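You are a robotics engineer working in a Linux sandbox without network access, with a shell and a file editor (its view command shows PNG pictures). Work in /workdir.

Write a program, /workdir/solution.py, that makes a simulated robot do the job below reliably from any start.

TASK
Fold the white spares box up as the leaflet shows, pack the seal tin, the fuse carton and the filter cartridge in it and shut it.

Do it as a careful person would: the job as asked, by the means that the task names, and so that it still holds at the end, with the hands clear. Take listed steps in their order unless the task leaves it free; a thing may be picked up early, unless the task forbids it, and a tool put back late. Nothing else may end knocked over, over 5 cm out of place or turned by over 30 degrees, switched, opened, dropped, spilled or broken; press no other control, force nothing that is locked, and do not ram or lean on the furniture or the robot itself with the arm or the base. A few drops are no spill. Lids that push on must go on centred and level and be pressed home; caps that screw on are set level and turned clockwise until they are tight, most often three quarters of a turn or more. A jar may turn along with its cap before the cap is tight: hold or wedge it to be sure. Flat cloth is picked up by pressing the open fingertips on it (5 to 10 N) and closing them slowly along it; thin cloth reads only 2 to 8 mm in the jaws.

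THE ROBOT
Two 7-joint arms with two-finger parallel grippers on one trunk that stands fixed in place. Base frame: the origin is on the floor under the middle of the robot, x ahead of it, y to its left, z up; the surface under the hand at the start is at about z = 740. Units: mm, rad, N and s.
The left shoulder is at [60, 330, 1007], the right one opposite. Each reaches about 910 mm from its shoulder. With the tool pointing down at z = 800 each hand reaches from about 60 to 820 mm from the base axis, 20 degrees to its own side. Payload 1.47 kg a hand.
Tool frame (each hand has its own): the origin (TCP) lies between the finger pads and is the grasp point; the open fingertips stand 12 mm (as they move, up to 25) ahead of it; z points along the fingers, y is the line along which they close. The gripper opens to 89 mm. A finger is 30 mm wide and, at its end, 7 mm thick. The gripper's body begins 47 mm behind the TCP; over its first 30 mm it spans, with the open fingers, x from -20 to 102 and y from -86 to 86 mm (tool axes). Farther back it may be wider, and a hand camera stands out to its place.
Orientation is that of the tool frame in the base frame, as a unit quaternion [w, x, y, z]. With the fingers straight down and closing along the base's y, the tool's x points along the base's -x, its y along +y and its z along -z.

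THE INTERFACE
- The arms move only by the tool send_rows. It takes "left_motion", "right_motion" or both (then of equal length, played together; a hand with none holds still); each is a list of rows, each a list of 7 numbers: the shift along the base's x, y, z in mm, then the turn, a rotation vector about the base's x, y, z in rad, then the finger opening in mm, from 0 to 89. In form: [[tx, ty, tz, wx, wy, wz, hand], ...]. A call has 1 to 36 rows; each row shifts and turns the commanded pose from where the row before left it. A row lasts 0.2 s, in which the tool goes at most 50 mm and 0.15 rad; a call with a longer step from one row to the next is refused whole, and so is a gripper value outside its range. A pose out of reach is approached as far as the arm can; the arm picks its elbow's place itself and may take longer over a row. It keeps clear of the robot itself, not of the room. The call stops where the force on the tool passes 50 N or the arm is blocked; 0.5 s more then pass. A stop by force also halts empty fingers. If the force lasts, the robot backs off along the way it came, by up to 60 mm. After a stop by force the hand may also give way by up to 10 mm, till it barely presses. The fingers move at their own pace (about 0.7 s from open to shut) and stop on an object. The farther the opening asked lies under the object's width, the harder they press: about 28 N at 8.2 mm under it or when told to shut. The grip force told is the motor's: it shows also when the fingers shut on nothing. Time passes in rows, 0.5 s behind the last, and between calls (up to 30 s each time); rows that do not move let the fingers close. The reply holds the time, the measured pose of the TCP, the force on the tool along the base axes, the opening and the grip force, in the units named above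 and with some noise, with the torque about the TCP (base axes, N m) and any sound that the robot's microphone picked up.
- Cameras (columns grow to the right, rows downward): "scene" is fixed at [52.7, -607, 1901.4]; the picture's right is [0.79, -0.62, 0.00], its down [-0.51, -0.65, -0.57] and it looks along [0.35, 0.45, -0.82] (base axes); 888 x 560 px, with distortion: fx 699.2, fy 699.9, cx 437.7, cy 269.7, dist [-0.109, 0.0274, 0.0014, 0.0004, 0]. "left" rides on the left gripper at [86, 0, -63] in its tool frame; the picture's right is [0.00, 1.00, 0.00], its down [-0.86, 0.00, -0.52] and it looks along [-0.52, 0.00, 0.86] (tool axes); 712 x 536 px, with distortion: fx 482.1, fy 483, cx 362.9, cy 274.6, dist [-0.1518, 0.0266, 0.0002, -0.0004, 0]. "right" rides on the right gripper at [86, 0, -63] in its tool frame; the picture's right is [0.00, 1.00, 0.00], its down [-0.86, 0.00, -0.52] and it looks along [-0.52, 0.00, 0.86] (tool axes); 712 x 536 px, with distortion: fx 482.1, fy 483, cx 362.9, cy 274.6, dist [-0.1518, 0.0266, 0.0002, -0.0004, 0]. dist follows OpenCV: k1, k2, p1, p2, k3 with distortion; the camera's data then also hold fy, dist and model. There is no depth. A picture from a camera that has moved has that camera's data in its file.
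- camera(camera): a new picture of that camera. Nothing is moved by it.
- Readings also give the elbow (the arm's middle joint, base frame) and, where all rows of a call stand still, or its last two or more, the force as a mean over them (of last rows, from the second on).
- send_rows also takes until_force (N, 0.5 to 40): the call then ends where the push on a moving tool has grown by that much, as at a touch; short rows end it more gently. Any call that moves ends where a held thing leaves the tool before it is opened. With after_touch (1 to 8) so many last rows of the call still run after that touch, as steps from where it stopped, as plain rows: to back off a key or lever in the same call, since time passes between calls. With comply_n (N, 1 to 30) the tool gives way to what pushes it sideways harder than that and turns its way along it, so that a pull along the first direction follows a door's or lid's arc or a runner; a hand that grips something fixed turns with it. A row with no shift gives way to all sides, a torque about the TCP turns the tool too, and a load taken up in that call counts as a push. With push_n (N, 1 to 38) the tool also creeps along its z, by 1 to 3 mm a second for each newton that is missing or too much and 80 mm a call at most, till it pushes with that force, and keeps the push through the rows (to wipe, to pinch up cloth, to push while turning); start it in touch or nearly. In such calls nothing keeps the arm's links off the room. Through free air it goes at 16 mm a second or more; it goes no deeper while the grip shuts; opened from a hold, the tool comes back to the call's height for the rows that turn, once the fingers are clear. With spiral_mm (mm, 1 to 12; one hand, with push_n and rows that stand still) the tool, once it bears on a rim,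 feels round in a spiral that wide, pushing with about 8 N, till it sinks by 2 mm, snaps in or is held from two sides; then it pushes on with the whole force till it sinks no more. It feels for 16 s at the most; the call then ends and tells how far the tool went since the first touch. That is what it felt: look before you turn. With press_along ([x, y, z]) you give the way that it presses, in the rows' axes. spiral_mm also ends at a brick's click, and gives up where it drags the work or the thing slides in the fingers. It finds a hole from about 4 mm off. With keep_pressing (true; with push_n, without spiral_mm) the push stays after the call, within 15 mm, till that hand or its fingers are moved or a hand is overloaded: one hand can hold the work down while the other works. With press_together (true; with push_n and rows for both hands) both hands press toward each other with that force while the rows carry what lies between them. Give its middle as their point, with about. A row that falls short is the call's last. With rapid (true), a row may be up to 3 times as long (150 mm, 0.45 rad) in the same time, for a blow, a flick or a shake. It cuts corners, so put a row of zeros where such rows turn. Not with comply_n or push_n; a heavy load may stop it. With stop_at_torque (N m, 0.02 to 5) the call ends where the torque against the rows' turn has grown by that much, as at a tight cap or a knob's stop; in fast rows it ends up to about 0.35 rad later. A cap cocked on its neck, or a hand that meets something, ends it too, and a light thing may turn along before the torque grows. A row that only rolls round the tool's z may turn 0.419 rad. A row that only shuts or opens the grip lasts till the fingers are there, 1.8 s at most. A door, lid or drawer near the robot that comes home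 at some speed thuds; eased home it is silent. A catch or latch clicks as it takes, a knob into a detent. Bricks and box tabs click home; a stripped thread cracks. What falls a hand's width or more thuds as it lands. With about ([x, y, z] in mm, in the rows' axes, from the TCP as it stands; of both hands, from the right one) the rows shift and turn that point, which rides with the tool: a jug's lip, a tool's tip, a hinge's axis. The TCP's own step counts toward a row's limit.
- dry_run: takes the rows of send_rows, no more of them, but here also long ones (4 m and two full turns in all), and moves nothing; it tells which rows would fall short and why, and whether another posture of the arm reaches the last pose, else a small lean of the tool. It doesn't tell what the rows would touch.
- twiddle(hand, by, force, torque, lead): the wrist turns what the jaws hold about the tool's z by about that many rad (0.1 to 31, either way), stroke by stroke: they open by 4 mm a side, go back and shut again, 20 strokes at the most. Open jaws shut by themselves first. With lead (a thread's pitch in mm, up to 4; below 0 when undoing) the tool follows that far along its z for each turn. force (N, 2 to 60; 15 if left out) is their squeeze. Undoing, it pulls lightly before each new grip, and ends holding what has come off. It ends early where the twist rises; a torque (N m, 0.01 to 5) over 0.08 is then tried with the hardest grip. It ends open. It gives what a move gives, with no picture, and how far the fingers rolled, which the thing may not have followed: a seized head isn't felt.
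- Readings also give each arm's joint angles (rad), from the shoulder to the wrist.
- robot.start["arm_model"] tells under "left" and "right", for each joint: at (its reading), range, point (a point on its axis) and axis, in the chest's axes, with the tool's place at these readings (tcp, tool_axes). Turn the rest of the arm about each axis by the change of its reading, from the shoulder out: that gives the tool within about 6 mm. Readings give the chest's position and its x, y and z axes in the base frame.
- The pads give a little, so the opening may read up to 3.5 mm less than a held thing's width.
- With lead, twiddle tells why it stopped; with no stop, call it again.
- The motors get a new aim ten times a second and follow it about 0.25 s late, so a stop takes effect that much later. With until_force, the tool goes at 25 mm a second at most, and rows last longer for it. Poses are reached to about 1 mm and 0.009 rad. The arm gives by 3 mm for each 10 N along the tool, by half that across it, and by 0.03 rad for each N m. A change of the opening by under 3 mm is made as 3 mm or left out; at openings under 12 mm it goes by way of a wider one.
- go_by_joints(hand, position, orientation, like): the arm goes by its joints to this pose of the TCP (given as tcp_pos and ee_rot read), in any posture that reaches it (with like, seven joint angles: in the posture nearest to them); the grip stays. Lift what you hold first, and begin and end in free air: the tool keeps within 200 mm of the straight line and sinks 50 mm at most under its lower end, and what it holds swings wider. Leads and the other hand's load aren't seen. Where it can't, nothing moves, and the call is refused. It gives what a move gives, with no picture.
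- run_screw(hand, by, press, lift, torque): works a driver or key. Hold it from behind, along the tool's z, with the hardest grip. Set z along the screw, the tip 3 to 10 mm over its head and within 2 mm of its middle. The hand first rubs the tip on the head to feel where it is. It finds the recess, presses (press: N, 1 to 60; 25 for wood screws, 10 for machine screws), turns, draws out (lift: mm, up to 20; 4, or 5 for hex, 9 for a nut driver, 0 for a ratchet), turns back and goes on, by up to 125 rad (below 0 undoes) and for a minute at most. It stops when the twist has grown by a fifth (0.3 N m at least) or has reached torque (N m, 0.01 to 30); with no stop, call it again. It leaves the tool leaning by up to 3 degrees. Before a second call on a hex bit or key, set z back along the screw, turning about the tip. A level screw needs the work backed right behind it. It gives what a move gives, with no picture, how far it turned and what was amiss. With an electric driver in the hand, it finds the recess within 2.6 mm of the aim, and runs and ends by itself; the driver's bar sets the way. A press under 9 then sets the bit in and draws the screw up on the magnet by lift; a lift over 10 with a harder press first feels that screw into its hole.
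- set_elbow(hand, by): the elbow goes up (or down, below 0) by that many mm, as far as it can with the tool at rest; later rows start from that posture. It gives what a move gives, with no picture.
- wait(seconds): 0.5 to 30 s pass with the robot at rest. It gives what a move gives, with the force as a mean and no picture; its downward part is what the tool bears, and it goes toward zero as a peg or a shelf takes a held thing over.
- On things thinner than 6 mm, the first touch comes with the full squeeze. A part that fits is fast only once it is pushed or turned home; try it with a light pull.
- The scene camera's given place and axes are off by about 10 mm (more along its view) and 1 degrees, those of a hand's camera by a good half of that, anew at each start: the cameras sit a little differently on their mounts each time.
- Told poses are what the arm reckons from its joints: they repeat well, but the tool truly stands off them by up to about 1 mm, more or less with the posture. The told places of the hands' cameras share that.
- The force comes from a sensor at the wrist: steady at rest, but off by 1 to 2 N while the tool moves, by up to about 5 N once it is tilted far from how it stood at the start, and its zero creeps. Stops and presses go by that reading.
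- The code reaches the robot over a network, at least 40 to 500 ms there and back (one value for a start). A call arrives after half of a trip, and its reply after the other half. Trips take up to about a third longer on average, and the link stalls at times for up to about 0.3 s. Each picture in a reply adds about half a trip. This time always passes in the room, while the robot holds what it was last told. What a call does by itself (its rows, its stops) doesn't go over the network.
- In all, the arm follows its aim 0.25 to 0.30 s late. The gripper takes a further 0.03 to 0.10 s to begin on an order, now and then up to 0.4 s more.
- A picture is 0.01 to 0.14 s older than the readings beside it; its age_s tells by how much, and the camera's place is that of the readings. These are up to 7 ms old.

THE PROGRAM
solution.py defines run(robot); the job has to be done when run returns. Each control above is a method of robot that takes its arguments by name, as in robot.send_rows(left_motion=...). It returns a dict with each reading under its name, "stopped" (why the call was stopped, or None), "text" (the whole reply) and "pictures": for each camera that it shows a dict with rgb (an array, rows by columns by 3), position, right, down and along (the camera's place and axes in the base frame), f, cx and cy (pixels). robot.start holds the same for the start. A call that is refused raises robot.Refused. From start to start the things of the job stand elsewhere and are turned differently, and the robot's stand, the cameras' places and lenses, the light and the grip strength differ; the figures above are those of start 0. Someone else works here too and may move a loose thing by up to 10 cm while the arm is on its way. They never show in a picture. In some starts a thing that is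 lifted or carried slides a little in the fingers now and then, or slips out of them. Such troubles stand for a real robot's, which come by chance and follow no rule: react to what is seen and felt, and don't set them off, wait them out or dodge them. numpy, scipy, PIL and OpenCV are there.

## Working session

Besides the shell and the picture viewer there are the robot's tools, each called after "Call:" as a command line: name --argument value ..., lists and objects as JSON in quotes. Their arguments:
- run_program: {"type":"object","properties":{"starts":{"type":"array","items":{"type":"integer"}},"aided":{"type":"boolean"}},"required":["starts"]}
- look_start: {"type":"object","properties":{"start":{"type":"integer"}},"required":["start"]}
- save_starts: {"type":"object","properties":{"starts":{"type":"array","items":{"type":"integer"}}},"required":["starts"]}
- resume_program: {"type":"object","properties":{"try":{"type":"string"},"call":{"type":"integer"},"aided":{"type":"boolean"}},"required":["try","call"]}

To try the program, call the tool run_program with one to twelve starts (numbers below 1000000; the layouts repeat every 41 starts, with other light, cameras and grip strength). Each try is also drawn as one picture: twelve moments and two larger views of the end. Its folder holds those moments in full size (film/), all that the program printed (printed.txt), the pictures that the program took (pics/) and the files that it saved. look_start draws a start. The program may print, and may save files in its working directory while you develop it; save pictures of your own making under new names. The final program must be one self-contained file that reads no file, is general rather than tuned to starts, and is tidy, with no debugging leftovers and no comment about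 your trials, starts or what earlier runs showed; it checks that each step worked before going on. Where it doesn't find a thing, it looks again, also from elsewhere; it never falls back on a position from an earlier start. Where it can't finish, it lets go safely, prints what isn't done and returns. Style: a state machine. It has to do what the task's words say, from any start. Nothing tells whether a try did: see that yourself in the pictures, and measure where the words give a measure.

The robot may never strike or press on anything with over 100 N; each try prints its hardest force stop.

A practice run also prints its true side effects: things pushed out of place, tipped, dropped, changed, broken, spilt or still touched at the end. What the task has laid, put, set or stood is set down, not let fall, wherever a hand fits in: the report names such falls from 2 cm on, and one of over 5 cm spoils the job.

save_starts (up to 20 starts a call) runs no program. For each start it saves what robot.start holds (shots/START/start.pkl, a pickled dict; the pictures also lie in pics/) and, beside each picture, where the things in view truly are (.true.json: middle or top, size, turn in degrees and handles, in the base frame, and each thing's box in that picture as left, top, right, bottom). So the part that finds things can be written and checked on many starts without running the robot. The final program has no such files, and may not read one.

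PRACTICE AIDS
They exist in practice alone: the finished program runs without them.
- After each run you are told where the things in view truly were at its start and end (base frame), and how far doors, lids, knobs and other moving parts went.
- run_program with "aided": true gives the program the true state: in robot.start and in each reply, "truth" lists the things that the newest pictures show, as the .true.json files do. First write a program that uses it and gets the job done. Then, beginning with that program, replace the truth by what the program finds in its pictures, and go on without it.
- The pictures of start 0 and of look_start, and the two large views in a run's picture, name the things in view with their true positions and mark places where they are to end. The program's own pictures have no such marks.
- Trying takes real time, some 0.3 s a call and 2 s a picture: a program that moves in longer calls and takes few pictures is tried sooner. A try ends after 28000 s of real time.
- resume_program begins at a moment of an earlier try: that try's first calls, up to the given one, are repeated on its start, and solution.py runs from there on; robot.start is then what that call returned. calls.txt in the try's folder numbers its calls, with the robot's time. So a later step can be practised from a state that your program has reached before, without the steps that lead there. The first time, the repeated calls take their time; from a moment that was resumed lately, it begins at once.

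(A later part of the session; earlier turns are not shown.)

```bash
cd /workdir; wc -l src/*.py; cat src/e_lid.py
```

```text
  327 src/a_base.py
  256 src/b_see.py
  129 src/c_room.py
  218 src/d_fold.py
   50 src/dbg.py
  173 src/e_lid.py
  521 src/f_job.py
 1674 total


# ---------------------------------------------------------------- the lid
# The tray stands with its lid to the robot's left. The right hand holds it, the left one works the lid.

def wing(box, side):
    return Flap(HAND_AT[side] + ' wing', box.at(191, side * 75), box.L * side, 43.5, box.A, 172, lean=10)


def tuck(box):
    """It is creased only so far that it clears the table and still glides into the box."""
    return Flap('tuck', box.at(237, 0), box.A, 42, -box.L, 100)


def over_lid(box):
    """Where the right hand holds while the wings and the tuck are creased."""
    return over_hold(box.at(135, 0), -box.A, 30, -box.A, 56)


def set_wing(arms, free):
    """Presses a folded wing flat for a moment, so that it comes to lean inward and passes inside the side wall."""
    bear_on(arms, 'left', -Z, 7.5, free)
    arms.wait(1.5)


def on_front_wall(box, z, g, l=0):
    return tip_at(box.at(-62.5, l, z), axes(-Z, -box.L), g)


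def pinch_front(arms, box, l=0):
    arms.go('right', on_front_wall(box, 31, 32, l=l), step=12)
    arms.go('right', on_front_wall(box, 31, 0, l=l), rest=3)
    if not 6 < arms.width('right') < 14:
        raise Trouble('the front wall is not between the fingers')


def unpinch(arms):
    arms.shift('right', 0 * Z, 32, rest=1)
    arms.shift('right', Z * 40, step=20)


def on_wing(box, t, g, back=0):
    """The hand round the near wing, when lid and back wall have swung up together by t degrees."""
    swing = turn(-box.L, t)
    R = swing @ axes(leaning(box.A, 45), box.A)
    point = box.at(66.5, 0, MID) + swing @ (box.A * 108 + box.L * 75 + Z * 21)
    return tip_at(point - R[:, 2] * back, R, 3)._replace(g=g)


def swing_lid(arms, box):
    """Creases the foot of the back wall, so that the lid comes to rest off the table."""
    arms.go('left', on_wing(box, 0, 30), step=12)
    arms.go('left', on_wing(box, 0, 0), rest=3)
    if not 1.5 < arms.width('left') < 6:
        raise Trouble('the wing is not between the fingers')
    arms.go('left', *(on_wing(box, t, 0) for t in (10, 20, 30, 40, 50, 58, 64, 55, 45, 35, 27)), step=12, swing=0.1)
    arms.go('left', on_wing(box, 27, 30), rest=1)
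    arms.go('left', on_wing(box, 27, 30, 60), step=15)


def stick(box, a, z, lean, g=0):
    """The leading edge of the left hand's finger that faces the front wall, at this place."""
    R = axes(leaning(box.A, lean), -box.L)
    return tip_at(box.at(a, 0, z) + R[:, 1] * np.sign(R[:, 1] @ box.A) * 7, R, g, -box.A)


def behind_lid(box, wall, t, r, lean, g=0):
    """That fingertip on the outside of the lid, r from its crease, with back wall and lid raised to these angles."""
    a = 66.5 + 51 * cos(wall) + r * cos(t) + MID * sin(t)
    z = MID + 51 * sin(wall) + r * sin(t) - MID * cos(t)
    if t + lean < 90:
        under = 119.5 - r
        a, z = a + under * (cos(t) - sin(lean)), z + under * (sin(t) - cos(lean))
    return stick(box, a, z, lean, g)


def astride_lid(box, t, g=70):
    """One finger on the lid, the other one backing the back wall."""
    return behind_lid(box, 90, t, np.interp(t, [147, 155], [56, 62.3]) / sin(t - 90), 35, g)


def thumb(box, a, z, lean):
    """The right hand's fingers at the front, with the inner edge of their tips at this place."""
    R = axes(leaning(-box.A, lean), -box.A)
    return tip_at(box.at(a, 0, z) + R[:, 0] * 15, R, 40)


def bring_lid_over(arms, box):
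    """Pushes the lid up, gets under the back wall and stands it up, then tips the lid over the tray."""
    arms.travel({'right': thumb(box, -58, 78, 25), 'left': stick(box, 268, 70, 45)}, over=190)
    hold(arms, 'right', 15)
    free = arms.force('left')
    rise = [(20, 24, 102), (25, 35, 100), (30, 45, 102), (38, 60, 104), (46, 75, 105), (53, 88, 106)]
    arms.go('left', stick(box, 240, 48, 45), *(behind_lid(box, *p, 45) for p in rise), step=15)
    arms.go('left', *(stick(box, a, z, 48) for a, z in [(120, 115), (126, 60), (124, 16)]), step=15)
    arms.go('left', *(stick(box, 68 + 40 * cos(t), 40 * sin(t), 48) for t in (24, 35, 50, 65, 80, 91)), step=7)
    tip = [(90, 2, 45), (94, 20, 45), (102, 40, 45), (117, 52, 42), (132, 62, 38), (147, 69, 35)]
    arms.go('left', *(behind_lid(box, 90, *p) for p in tip), step=8)
    if np.linalg.norm(arms.force('left') - free) > 11:
        raise Trouble('the lid is caught on something')
    arms.go('left', *(astride_lid(box, 147, g) for g in (0, 25, 50, 70)), step=4)


def tuck_in(arms, box):
    """Bends the tuck back and lowers the lid, until the tuck's edge is behind the front wall."""
    arms.release('right', aside=-box.A * 14)
    arms.go('right', thumb(box, -112, 78, 25), thumb(box, -112, 115, 12), step=15)
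    arms.go('left', astride_lid(box, 150), astride_lid(box, 155), step=8)
    bend = [(-76, 115), (-66.5, 95), (-62, 88), (-55, 83), (-47, 80)]
    arms.go('right', *(thumb(box, *p, 12) for p in bend), step=8)
    arms.follow({'left': [astride_lid(box, t) for t in (159, 163, 167)],
                 'right': [thumb(box, *p, 12) for p in [(-47, 72), (-48, 65), (-50, 60)]]}, step=4)
    arms.go('right', thumb(box, -62, 62, 12), thumb(box, -80, 70, 12), thumb(box, -80, 100, 12), step=10)


def press_lid(arms, box):
    """Takes the lid nearly down and presses it home. Tells whether it came flush with the front wall."""
    arms.go('left', astride_lid(box, 172), astride_lid(box, 175), step=4)
    arms.go('right', thumb(box, -42, 100, 0), thumb(box, -42, 72, 0), step=15)
    flush = 12 < arms.lower('right', 24, 14, force=12, step=3) < 22
    arms.shift('left', Z * 30 + box.A * 30, step=8)
    arms.shift('right', Z * 10, step=3)
    arms.follow({hand: [moved(arms.aim[hand], Z * 130 + Y * 40 * OUTWARD[hand])] for hand in HANDS}, step=25)
    return flush


def shut_poses(box):
    """The poses in shutting that take the longest reach."""
    yield 'right', over_lid(box)
    yield 'right', on_front_wall(box, 70, 32, l=-55)
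    yield 'right', thumb(box, -42, 100, 0)
    yield 'left', wing(box, -1).above()
    yield 'left', astride_lid(box, 167)


# ---------------------------------------------------------------- carrying and dragging

def over_spare(point, heading, width, z, g=None):
    """The hand upright, so that its tips stand z over the point once they have shut to this width."""
    return tip_at(point + Z * z, axes(-Z, turn(Z, heading) @ X), width)._replace(g=width - 9 if g is None else g)


def finger_room(name, place, heading, others):
    """How far the open fingers round a spare stay from the points of other things."""
    inner = SPARES[name].width / 2 + 6
    fingers = np.vstack([patch(-15, 15, side * inner, side * (inner + 11), pitch=5) for side in (1, -1)])
    return gap(Place(*place.o[:2], heading).world(fingers), others)


def on_blank(middle, place, z):
    """Both hands' shut fingers over the flat blank at `place`, set so that they stand well when it is at `middle`."""
    poses = {}
    for hand in HANDS:
        point = middle.o + Y * 108 * OUTWARD[hand]
        reach = (point - SHOULDER[hand]) * (1, 1, 0)
        R = axes(leaning(-unit(reach), np.interp(np.linalg.norm(reach), [540, 700], [0, 20])), reach)
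        poses[hand] = tip_at(place.world(middle.local(point)) + Z * z, place.R @ middle.R.T @ R, 0)
    return poses


def on_base(place, z):
    """The left hand's open fingers over the base, between walls that are up."""
    return {'left': tip_at(place.at(0, 0, z), axes(-Z, place.A), 70)}


def slide(arms, way, touch):
    """Presses the hands on the card where `touch` puts them, and leads it through these places."""
    first = touch(way[0], 0)
    for hand in first:
        hold(arms, hand, 10)
    offset = {hand: arms.aim[hand].p - pose.p for hand, pose in first.items()}
    arms.follow({h: [moved(touch(place, 0)[h], offset[h]) for place in way[1:]] for h in first}, step=14, swing=0.08)
    arms.release(*first)
```

```bash
cd /workdir; cat src/f_job.py
```

```text
# ---------------------------------------------------------------- the job

OTHER = {'left': 'right', 'right': 'left'}
PARKED = {hand: looking_down(430, 420 * OUTWARD[hand], 460, 0, 10) for hand in HANDS}
OVERVIEW = {'left': looking_down(540, 250, 500), 'right': looking_down(540, -170, 500)}
SURVEY = {'left': [looking_down(500, 280, 420, 80, 22), looking_down(520, 90, 420, -80)],
          'right': [looking_down(470, -120, 400, -80, 26), looking_down(500, 70, 420, 80)]}
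SEARCH = [('right', -40, 80), ('right', -440, -80), ('right', -260, 80), ('left', 420, 80), ('left', 140, -80)]
HAND_HIGH = np.vstack([patch(-50, 50, -86, 86, pitch=50), patch(50, 115, -20, 20, pitch=40)])
WALLS = np.vstack([patch(-57, -57, -78, 78, pitch=4), patch(62, 62, -78, 78, pitch=4),
                   patch(-57, 62, -78, -78, pitch=4), patch(-57, 62, 78, 78, pitch=4)])
Carried = namedtuple('Carried', 'hand name point heading hang')     # where from, and how far it hangs below the tips


class Job:
    """A state machine: each state is a method that names the next state."""

    # For each state: how often it may be entered, and where to go on after trouble in it.
    STATES = {
        'survey': (3, 'survey'),
        'inspect_tray': (40, 'inspect_tray'),
        'plan': (40, 'inspect_tray'),
        'make_room': (8, 'inspect_tray'),
        'drag': (14, 'inspect_tray'),
        'raise_sides': (4, 'inspect_tray'),
        'fold_ears': (3, 'inspect_tray'),
        'raise_front': (4, 'inspect_tray'),
        'roll_front': (4, 'inspect_tray'),
        'pack': (18, 'inspect_tray'),
        'lay_flat': (5, 'inspect_tray'),
        'inspect_lid': (12, 'inspect_lid'),
        'turn_tray': (4, 'inspect_lid'),
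        'crease': (4, 'inspect_lid'),
        'raise_lid': (3, 'inspect_lid'),
        'close_lid': (3, 'inspect_shut'),
        'catch_lid': (2, 'inspect_shut'),
        'tuck_lid': (5, 'inspect_shut'),
        'inspect_shut': (8, 'inspect_shut'),
    }

    def __init__(self, robot):
        self.robot, self.arms = robot, Arms(robot)
        self.lenses = {hand: Lens() for hand in HANDS}
        self.box = self.room = self.way = self.needed = self.blocking = self.carried = self.flush = None
        self.flat, self.fold, self.todo = True, 'raise_sides', [-1, 1]
        self.folded = {}                # for flaps that have been lifted: whether their folding went through
        self.spares, self.askew, self.visits = {}, {}, Counter()
        self.fallen = {}                # for spares that have slipped: the tries left at taking them out of the tray
        self.undone = ['folding the box', 'packing the spares', 'shutting the lid']

    def run(self, state='survey'):
        troubles = Counter()
        while state != 'done':
            self.visits[state] += 1
            limit, after_trouble = self.STATES[state]
            if self.visits[state] > limit or troubles[state] > 4:
                print('Giving up at %s.' % state)
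                break
            try:
                state = getattr(self, state)()
            except (Trouble, self.robot.Refused) as trouble:
                print('Trouble in %s: %s' % (state, trouble))
                troubles[state] += 1
                self.back_off()
                state = after_trouble
        self.back_off()
        print('Not done: %s.' % ', '.join(self.undone) if self.undone else 'The box is folded, packed and shut.')

    def finished(self, step):
        self.undone = [other for other in self.undone if other != step]

    def back_off(self):
        """Sets down what is carried, lets go of all else and takes the hands clear; one that holds down goes last."""
        arms = self.arms

        def let_go(hand):
            if hand in arms.strain:
                arms.release(hand)
            elif arms.width(hand) > arms.aim[hand].g + 2:
                arms.shift(hand, 0 * Z, min(89, arms.width(hand) + 20), rest=2)
            arms.shift(hand, Z * beyond(TABLE + 75, tip_of(arms.aim[hand])[2]), step=15)

        steps = [self.put_back, *(partial(let_go, hand) for hand in sorted(HANDS, key=arms.strain.__contains__)),
                 lambda: arms.travel(PARKED, over=200), *(partial(arms.settle, h, PARKED[h]) for h in HANDS)]
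        for step in steps:
            for hand in HANDS:
                arms.sync(hand)
            with suppress(Trouble, self.robot.Refused):
                step()

    # ---- looking

    def view(self, hand):
        return View(self.robot.camera(camera=hand)['pictures'][hand], self.lenses[hand])

    def look(self, goals, over=130):
        """Takes both hands to these poses, with the arms well set, and gives their views."""
        self.arms.travel(goals, over)
        for hand in HANDS:
            self.arms.settle(hand, goals[hand])
        return [self.view(hand) for hand in HANDS]

    def watching(self, hand, aside, eye=35, target=35):
        """A look at the box from this hand's side, or from as near to there as the arm reaches with ease."""
        wish = np.maximum(self.box.at(eye, 0, 450) + Y * aside * OUTWARD[hand], (380, -np.inf, 0))
        easy = vec(400, 200 * OUTWARD[hand], wish[2])
        poses = [looking(point, self.box.at(target, 0)) for point in np.linspace(wish, easy, 21)]
        return min(poses, key=lambda pose: beyond(stretch(hand, pose), 590))

    def locate(self, sure, maybe, aside, eye, target):
        """Finds the box by a part that is sure to show; gives both hands' views and which other parts show too."""
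        for goals, half in (({h: self.watching(h, aside, eye, target) for h in HANDS}, 140), (OVERVIEW, 280)):
            views = self.look(goals)
            box = fit_box(views, [sure], self.box, (14, 7, 3))
            if showing(views, sure, box) < 0.7:
                box = match_box(views, [sure], self.box.o, half, self.box.deg + np.arange(-48, 49, 3))
                box = fit_box(views, [sure], box, (14, 7, 3))
            if showing(views, sure, box) < 0.7:
                continue
            parts = [part for part in maybe if showing(views, part, box) > 0.6]
            expected, self.box = self.box, fit_box(views, [sure, *parts], box, (4, 3))
            if goals is OVERVIEW or np.linalg.norm(self.box.o - expected.o) > 40:
                raise Trouble('the box is not where it was left')
            return views, parts
        raise Trouble('the box is not to be seen')

    def confirm(self, parts, hands=HANDS):
        if any(shifted(self.view(hand), parts, self.box) for hand in hands):
            raise Trouble('the box has moved')

    def spot(self, name, views, middle=vec(520, 0, 0), half=560, floor=0):
        """Notes where a spare shows best in these views; tells whether it does. A fallen one may lie any way up."""
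        spare, fallen = SPARES[name], name in self.fallen
        limit = 1.3 if spare.round else 2.2
        looks = [spare, UPTURNED[name]] if fallen and name in UPTURNED else [spare]
        found = [(misfit, place) for view in views for look in looks for misfit, place in view.spares(look, middle, half, floor)
                 if misfit < limit + 3.5 * fallen and self.room.on_table(place)]
        if found:
            misfit, self.spares[name] = min(found, key=lambda item: item[0])
            self.askew[name] = misfit > limit
        return bool(found)

    def search(self, names):
        """Looks from one place after another until all these spares are found."""
        for hand, y, heading in SEARCH:
            if not names:
                return
            self.arms.travel({hand: looking_down(self.room.edge + 190, y, 410, heading, 27),
                              OTHER[hand]: PARKED[OTHER[hand]]}, over=250)
            views = [self.view(hand)]
            names = [name for name in SPARES if not self.spot(name, views) and name in names]
        if names:
            raise Trouble('not to be seen: ' + ', '.join(names))

    def revisit(self, name, hand, floor=0):
        """Checks a spare's place, and searches if it is gone. Under glare only a little of its colour shows."""
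        place, views = self.spares[name], []
        for camera in (hand, OTHER[hand]):
            views.append(self.view(camera))
            if self.spot(name, views[-1:], place.o, 130, floor):
                return True
        if coloured(views, SPARES[name], place.world(SPARES[name].body) + Z * 20) > 0.08:
            return True
        self.search([name])
        return False

    # ---- handling the spares

    def points_of(self, names):
        return np.vstack([self.spares[name].world(SPARES[name].body) for name in names])

    def grip_for(self, name):
        """The best hand and heading to take a spare with, and the room that the fingers have then."""
        spare, place = SPARES[name], self.spares[name]
        others = self.points_of([other for other in SPARES if other != name])
        if 'folding the box' not in self.undone:
            others = np.vstack([others, self.box.world(WALLS)])
        choices = []
        for hand in HANDS:
            for heading in range(-90, 91, 10) if spare.round else wrap(place.deg + vec(90, -90)):
                room = finger_room(name, place, heading, others)
                cost = beyond(10, room) ** 2 + (heading / 45) ** 2 + beyond(abs(heading), 130)
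                cost += 10 * self.room.crowding(place.o[None], Place(*place.o[:2], heading).world(HAND_HIGH))
                reach = stretch(hand, over_spare(place.o, heading, spare.width, 75))
                cost += beyond(reach, 620) ** 2 + 50 * ((place.o[1] - self.box.o[1] - 80) * OUTWARD[hand] < 0)
                choices.append((cost, hand, heading, room))
        return min(choices)[1:]

    def first_to_take(self, name):
        """This spare, or else the neighbour that leaves the fingers no room at it."""
        if self.grip_for(name)[2] > 2:
            return name
        others = [other for other in SPARES if other != name and not self.packed(other)]
        return min(others, key=lambda other: gap(self.points_of([name]), self.points_of([other])), default=name)

    def take(self, name):
        """Looks at a spare from close by and grips it. Tells whether it was still there."""
        arms, width, place = self.arms, SPARES[name].width, self.spares[name]
        hand, heading, _ = self.grip_for(name)
        arms.travel({hand: over_spare(place.o, heading, width, 75, width + 24),
                     OTHER[hand]: self.watching(OTHER[hand], 280)}, over=100)
        if not self.revisit(name, hand) or np.linalg.norm(self.spares[name].o - place.o) > 12:
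            return False
        heading += 0 if SPARES[name].round else wrap(2 * (self.spares[name].deg - place.deg)) / 2
        point = self.spares[name].o
        top, highest, slack = (57, 30, 9) if name in self.fallen else (27, 12, 4.5)
        arms.go(hand, *(over_spare(point, heading, width, z, width + 12) for z in (70, top)), step=20)
        hang = top - arms.lower(hand, top - 7, top - 10, force=3, step=4)
        if hang > highest:
            raise Trouble('the fingers came down on something')
        arms.shift(hand, 0 * Z, width - 9, rest=3)
        if not -4.5 < arms.width(hand) - width < slack:
            raise Trouble('the %s is not between the fingers' % name)
        self.carried = Carried(hand, name, point, heading, max(7, hang))
        return True

    def carry(self, *stations):
        """Takes the spare through these (point, heading, height of its underside)."""
        hand, name, _, _, hang = self.carried
        width = SPARES[name].width
        why, _ = self.arms.send({hand: [over_spare(point, heading, width, z + hang) for point, heading, z in stations]},
                                step=24, swing=0.12)
        if why:
            self.arms.shift(hand, 0 * Z, rest=1)
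        if self.arms.width(hand) < width - 6:
            self.carried, self.fallen[name] = None, 4
            self.spares[name] = Place(*self.arms.pose(hand).p[:2], self.spares[name].deg)
            raise Trouble('the %s slipped out of the fingers' % name)
        if why:
            raise Trouble('the arm was stopped ' + why)

    def set_down(self, point, heading):
        """Lowers the spare until it stands, and lets go."""
        arms, (hand, name, _, _, hang) = self.arms, self.carried
        width = SPARES[name].width
        self.carry((point, heading, 40))
        if arms.lower(hand, 38 + hang, 33, force=2.5, step=2.5) < 23:
            raise Trouble('the %s came down on something' % name)
        arms.shift(hand, 0 * Z, width + 7, rest=2)
        self.carried, self.spares[name] = None, Place(*point[:2], heading + 90)
        self.fallen.pop(name, None)
        arms.go(hand, over_spare(point, heading, width, 60, width + 7), over_spare(point, heading, width, 90, 89), step=20)

    def put_back(self):
        if self.carried:
            hand, _, point, heading, _ = self.carried
            self.carry((vec(*self.arms.aim[hand].p[:2], TABLE), heading, 64), (point, heading, 64))
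            self.set_down(point, heading)

    def packed(self, name):
        a, l, _ = self.box.local(self.points_of([name])).T
        return a.min() > -52 and a.max() < 60 and abs(l).max() < 72

    def spot_in_tray(self, name):
        """The spare's own place in the tray, or the nearest one that is still free, and the hand's heading there."""
        spare = SPARES[name]
        others = [other for other in SPARES if other != name]
        others = np.vstack([WALLS, self.box.local(self.points_of(others))])
        spots = np.vstack([[*spare.spot, 0], patch(-30, 38, -48, 48, pitch=4)])
        fingers = patch(-15, 15, -spare.width / 2 - 14, spare.width / 2 + 14, pitch=5)
        choices = []
        for deg in (0, -30, 30, -60, 60, 90):
            room = gap(spots[:, None] + np.vstack([spare.body @ turn(Z, 90).T, fingers]) @ turn(Z, deg).T, others)
            cost = np.linalg.norm(spots - spots[0], axis=1) + 30 * beyond(4, room) + abs(deg) / 3
            choices.append((cost.min(), deg, np.argmin(cost)))
        _, deg, best = min(choices)
        return self.box.world(spots[best]), wrap(2 * (self.box.deg + deg)) / 2

    # ---- folding

    def above(self, flap):
        return flap.above(89 if flap.name in self.folded else 45)

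    def fold_flap(self, hand, flap):
        """Folds a flap over, and gives the force without load. One that has been up before is straddled, not lifted."""
        g, free = self.above(flap).g, self.arms.force(hand)
        if flap.name not in self.folded:
            lift_flap(self.arms, hand, flap)
        self.folded[flap.name] = False
        fold_over(self.arms, hand, flap, g)
        self.folded[flap.name] = True
        return free

    def to_fold(self, flap, views, under, least=0.8):
        """Whether a flap's folding was broken off, or it still hides the table at these points."""
        return not self.folded.get(flap.name, True) or bare(views, self.box.world(under)) < least

    # ---- the states

    def survey(self):
        """Finds the blank, the spares and the free table, and learns how the cameras sit."""
        arms = self.arms
        arms.follow({hand: [Pose(vec(400, 260 * OUTWARD[hand], 1130), arms.aim[hand].R, 89)] for hand in HANDS})
        for hand in HANDS:
            arms.settle(hand, OVERVIEW[hand])
        views = [self.view(hand) for hand in HANDS]
        for hand in HANDS:
            for pose in SURVEY[hand]:
                arms.travel({hand: pose, OTHER[hand]: PARKED[OTHER[hand]]}, over=300)
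                views.append(self.view(hand))
        box = match_box(views, FLAT, vec(540, 60, TABLE), 300, range(-180, 180, 4))
        self.box = fit_box(views, FLAT, box, (14, 7, 5, 4, 3), list(self.lenses.values()))
        if np.mean([showing(views, part, self.box) for part in FLAT]) < 0.6:
            raise Trouble('the blank is not to be seen')
        self.room = Room(views, self.box)
        self.search([name for name in SPARES if not self.spot(name, views)])
        self.room.measure(self.spares)
        return 'plan'

    def inspect_tray(self):
        """Looks how far the tray has come, which checks the last step and tells the next one."""
        views, parts = self.locate('lid', ('front', 'sides', 'rim'), 125, -70, 35)
        box, across = self.box, {-1: views[:1], 1: views[1:]}
        for name, place in list(self.spares.items()):
            self.spot(name, views, place.o, 150)
        if self.to_fold(inner_wall(box), views, patch(-138, -130, -60, 60), 0.3):
            sides = [side for side in (-1, 1)
                     if self.to_fold(side_wall(box, side), views, patch(-40, 40, side * 104, side * 122))]
            ears = [(side, end) for side in (1, -1) for end in (-1, 1)
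                    if bare(across[side], box.world(patch(end * 96, end * 106, side * 85, side * 85, 30, 2))) < 0.6]
            self.fold, self.todo = 'raise_sides' if sides else 'fold_ears' if ears else 'raise_front', sides or ears
            self.flat = len(sides) == 2
            return 'plan'
        rolled = 'rim' in parts and bare(views, box.world(patch(-110, -90, -60, 60))) > 0.8
        if not rolled or 'click' not in self.arms.heard:
            self.fold, self.flat = 'roll_front', False
            return 'plan'
        self.finished('folding the box')
        return 'pack'

    def plan(self):
        """Decides whether the next fold can be made where the box lies, and what is in the way."""
        slack = (12 if self.flat else 70) + beyond(self.visits['drag'], 4) ** 2
        goal = self.room.place_to_fold(self.box, self.spares, slack)
        self.way = [] if goal is self.box else self.room.way(self.box, goal, BLANK, self.spares)
        self.needed = np.vstack([goal.world(FOLD_LOW), *(place.world(BLANK) for place in self.way)])
        hits = in_way(self.needed[:, :2], self.spares, 8 if self.flat else 0)
        self.blocking = [name for name, hit in zip(self.spares, hits) if hit]
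        return 'make_room' if self.blocking else 'drag' if self.way else self.fold

    def make_room(self):
        name = self.first_to_take(self.blocking[0])
        if self.take(name):
            hand, _, point, heading, _ = self.carried
            aside = self.room.spot_aside(hand, name, self.spares, self.needed)
            self.carry((point, heading, 40), (aside, heading, 40))
            self.set_down(aside, heading)
        return 'inspect_tray'

    def drag(self):
        """Slides the box along its way, as far as the wrists can turn with it."""
        way = list(takewhile(lambda place: abs(place.deg - self.way[0].deg) < 62, self.way))
        way = way[:1] + way[:0:-3][::-1]
        middle = Place(*np.mean([numbers(way[0]), numbers(way[-1])], axis=0))
        touch = partial(on_blank, middle) if self.flat else on_base
        self.arms.travel({'right': self.watching('right', 280), **touch(way[0], 25)}, over=130)
        self.confirm(FLAT if self.flat else ('lid',))
        slide(self.arms, way, touch)
        self.box = Place(*way[-1].o[:2], wrap(way[-1].deg))
        return 'inspect_tray'

    def raise_sides(self):
        for side in self.todo:
            hand, holder, flap = HAND_AT[side], HAND_AT[-side], side_wall(self.box, side)
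            self.arms.travel({hand: self.above(flap), holder: over_base(self.box, side)})
            self.confirm(('front', 'lid'))
            hold(self.arms, holder, 26)
            self.fold_flap(hand, flap)
            let_rise(self.arms, hand, flap)
        return 'inspect_tray'

    def fold_ears(self):
        arms, box = self.arms, self.box
        for side, ears in groupby(self.todo, key=lambda ear: ear[0]):
            hand, holder, ends = HAND_AT[side], HAND_AT[-side], [end for _, end in ears]
            arms.travel({hand: over_ear(box, side, ends[0]), holder: over_base(box, side)})
            self.confirm(('front', 'lid'))
            hold(arms, holder, 26)
            for end in ends:
                arms.travel({hand: over_ear(box, side, end)}, over=75)
                fold_ear(arms, box, side, end)
            straighten(arms, box, side)
        return 'inspect_tray'

    def raise_front(self):
        arms, box = self.arms, self.box
        arms.reach_round({'right': self.above(inner_wall(box)), 'left': behind_front(box)})
        self.confirm(('lid',))
        hold(arms, 'left', 28)
        free = self.fold_flap('right', inner_wall(box))
        raise_front_wall(arms, box, free)
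        return 'inspect_tray'

    def roll_front(self):
        arms, box = self.arms, self.box
        arms.reach_round({'right': before_front(box), 'left': on_back_ears(box, 80, 89)})
        self.confirm(('lid',), ['left'])
        hold_sides(arms, box)
        roll_inner_wall(arms, box)
        press_tabs(arms, box)
        return 'inspect_tray'

    def pack(self):
        """Puts the next spare in its place. One that fell into the tray stays there only if it cannot be taken."""
        loose = [name for name, tries in self.fallen.items() if tries > 0 and self.grip_for(name)[2] > 2]
        loose += [name for name in SPARES if not self.packed(name)]
        if not loose:
            self.finished('packing the spares')
            return 'turn_tray'
        name = self.todo = self.first_to_take(loose[0])
        if name in self.fallen:
            self.fallen[name] -= 1
            if self.askew.get(name):
                return 'lay_flat'
        if self.take(name):
            hand, _, point, heading, _ = self.carried
            (spot, turned), way = self.spot_in_tray(name), self.box.o - point
            before = point + unit(way) * beyond(np.linalg.norm(way), 150)
            self.carry((point, heading, 40), (before, heading, 40), (before, heading, 64), (spot, turned, 64))
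            self.confirm(('lid',), [OTHER[hand]])
            self.set_down(spot, turned)
            self.revisit(name, hand, CARD)
        return 'pack'

    def lay_flat(self):
        """Takes a spare that has fallen askew to a free place, and lets go of it aslant, so that it settles flat."""
        arms, name = self.arms, self.todo
        if self.take(name):
            hand, _, point, heading, _ = self.carried
            aside = self.room.spot_aside(hand, name, self.spares, self.box.world(FOLD_LOW))
            self.carry((point, heading, 64), (aside, heading, 64), (aside, heading, 40))
            held = arms.aim[hand]
            arms.go(hand, tip_at(tip_of(held), held.R @ turn(Y, 36), held.g))
            arms.lower(hand, 65, 20, force=2.5, step=2.5)
            self.carried, self.spares[name], self.askew[name] = None, Place(*aside[:2], heading + 90), False
            arms.shift(hand, 0 * Z, SPARES[name].width + 20, rest=3)
            arms.shift(hand, Z * 70, step=15)
        return 'inspect_tray'

    def inspect_lid(self):
        """Looks how far the lid has come, which checks the last step and tells the next one."""
        views, parts = self.locate('rim', ('lid',), 150, 85, 85)
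        box = self.box
        if 'lid' in parts and self.room.place_to_shut(box, 25 * self.visits['turn_tray']) is not box:
            return 'turn_tray'
        self.todo = [side for side in (1, -1)
                     if self.to_fold(wing(box, side), views, patch(175, 205, side * 100, side * 112))]
        self.todo += [0] * int(self.to_fold(tuck(box), views, patch(272, 275, -45, 45), 0.5))
        return 'crease' if self.todo else 'raise_lid'

    def turn_tray(self):
        """Takes the tray by its front wall and swings it round, so that both hands reach its lid."""
        arms = self.arms
        way = self.room.way(self.box, self.room.place_to_shut(self.box), TRAY, {})
        arms.travel({'right': on_front_wall(self.box, 70, 32), 'left': self.watching('left', 280)}, over=100)
        self.confirm(('lid',), ['left'])
        pinch_front(arms, self.box)
        arms.go('right', *(on_front_wall(place, 31, 0) for place in way[:0:-3][::-1]), step=12, swing=0.07)
        unpinch(arms)
        self.box = way[-1]
        return 'inspect_lid'

    def crease(self):
        """Folds the wings (sides 1 and -1) and the tuck (0) while the lid still lies flat."""
        arms, box = self.arms, self.box
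        flaps = [wing(box, side) if side else tuck(box) for side in self.todo]
        arms.travel({'left': self.above(flaps[0]), 'right': over_lid(box)})
        hold(arms, 'right', 34)
        for side, flap in zip(self.todo, flaps):
            if flap is not flaps[0]:
                arms.travel({'left': self.above(flap)})
            free = self.fold_flap('left', flap)
            if side:
                set_wing(arms, free)
                let_rise(arms, 'left', flap)
            else:
                arms.go('left', flap.pad(30, 45, 15, 45), flap.pad(32, 70, 15, 45), step=14)
        return 'inspect_lid'

    def raise_lid(self):
        arms, box = self.arms, self.box
        arms.travel({'right': on_front_wall(box, 70, 32, l=-55), 'left': on_wing(box, 0, 30, 55)}, over=100)
        pinch_front(arms, box, -55)
        swing_lid(arms, box)
        unpinch(arms)
        return 'close_lid'

    def close_lid(self):
        bring_lid_over(self.arms, self.box)
        return 'tuck_lid'

    def catch_lid(self):
        """Gets back to a lid that has stayed part of the way down."""
        astride = astride_lid(self.box, 147)
        self.arms.travel({'left': moved(astride, -astride.R[:, 2] * 50), 'right': thumb(self.box, -112, 78, 25)}, over=190)
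        self.arms.go('left', astride, step=8)
        return 'tuck_lid'

    def tuck_lid(self):
        tuck_in(self.arms, self.box)
        self.flush = press_lid(self.arms, self.box)
        return 'inspect_shut'

    def inspect_shut(self):
        """A shut lid hides the spares from above, and does not hide the table before the box from behind."""
        views, _ = self.locate('rim', (), 130, -60, 0)
        box = self.box
        inside = box.world(patch(-55, 60, -70, 70, 23, 4))
        if any(coloured(views, SPARES[name], inside) > 0.025 for name in ('fuse carton', 'filter cartridge')):
            return 'close_lid'
        self.arms.travel({'left': looking(box.at(230, 0, 280), box.at(-30, 0, RIM))}, over=200)
        if not self.flush or bare([self.view('left')], box.world(patch(-77, -75, -60, 60, 54, 5))) < 0.5:
            return 'catch_lid'
        self.finished('shutting the lid')
        return 'done'


def run(robot):
    Job(robot).run()
```

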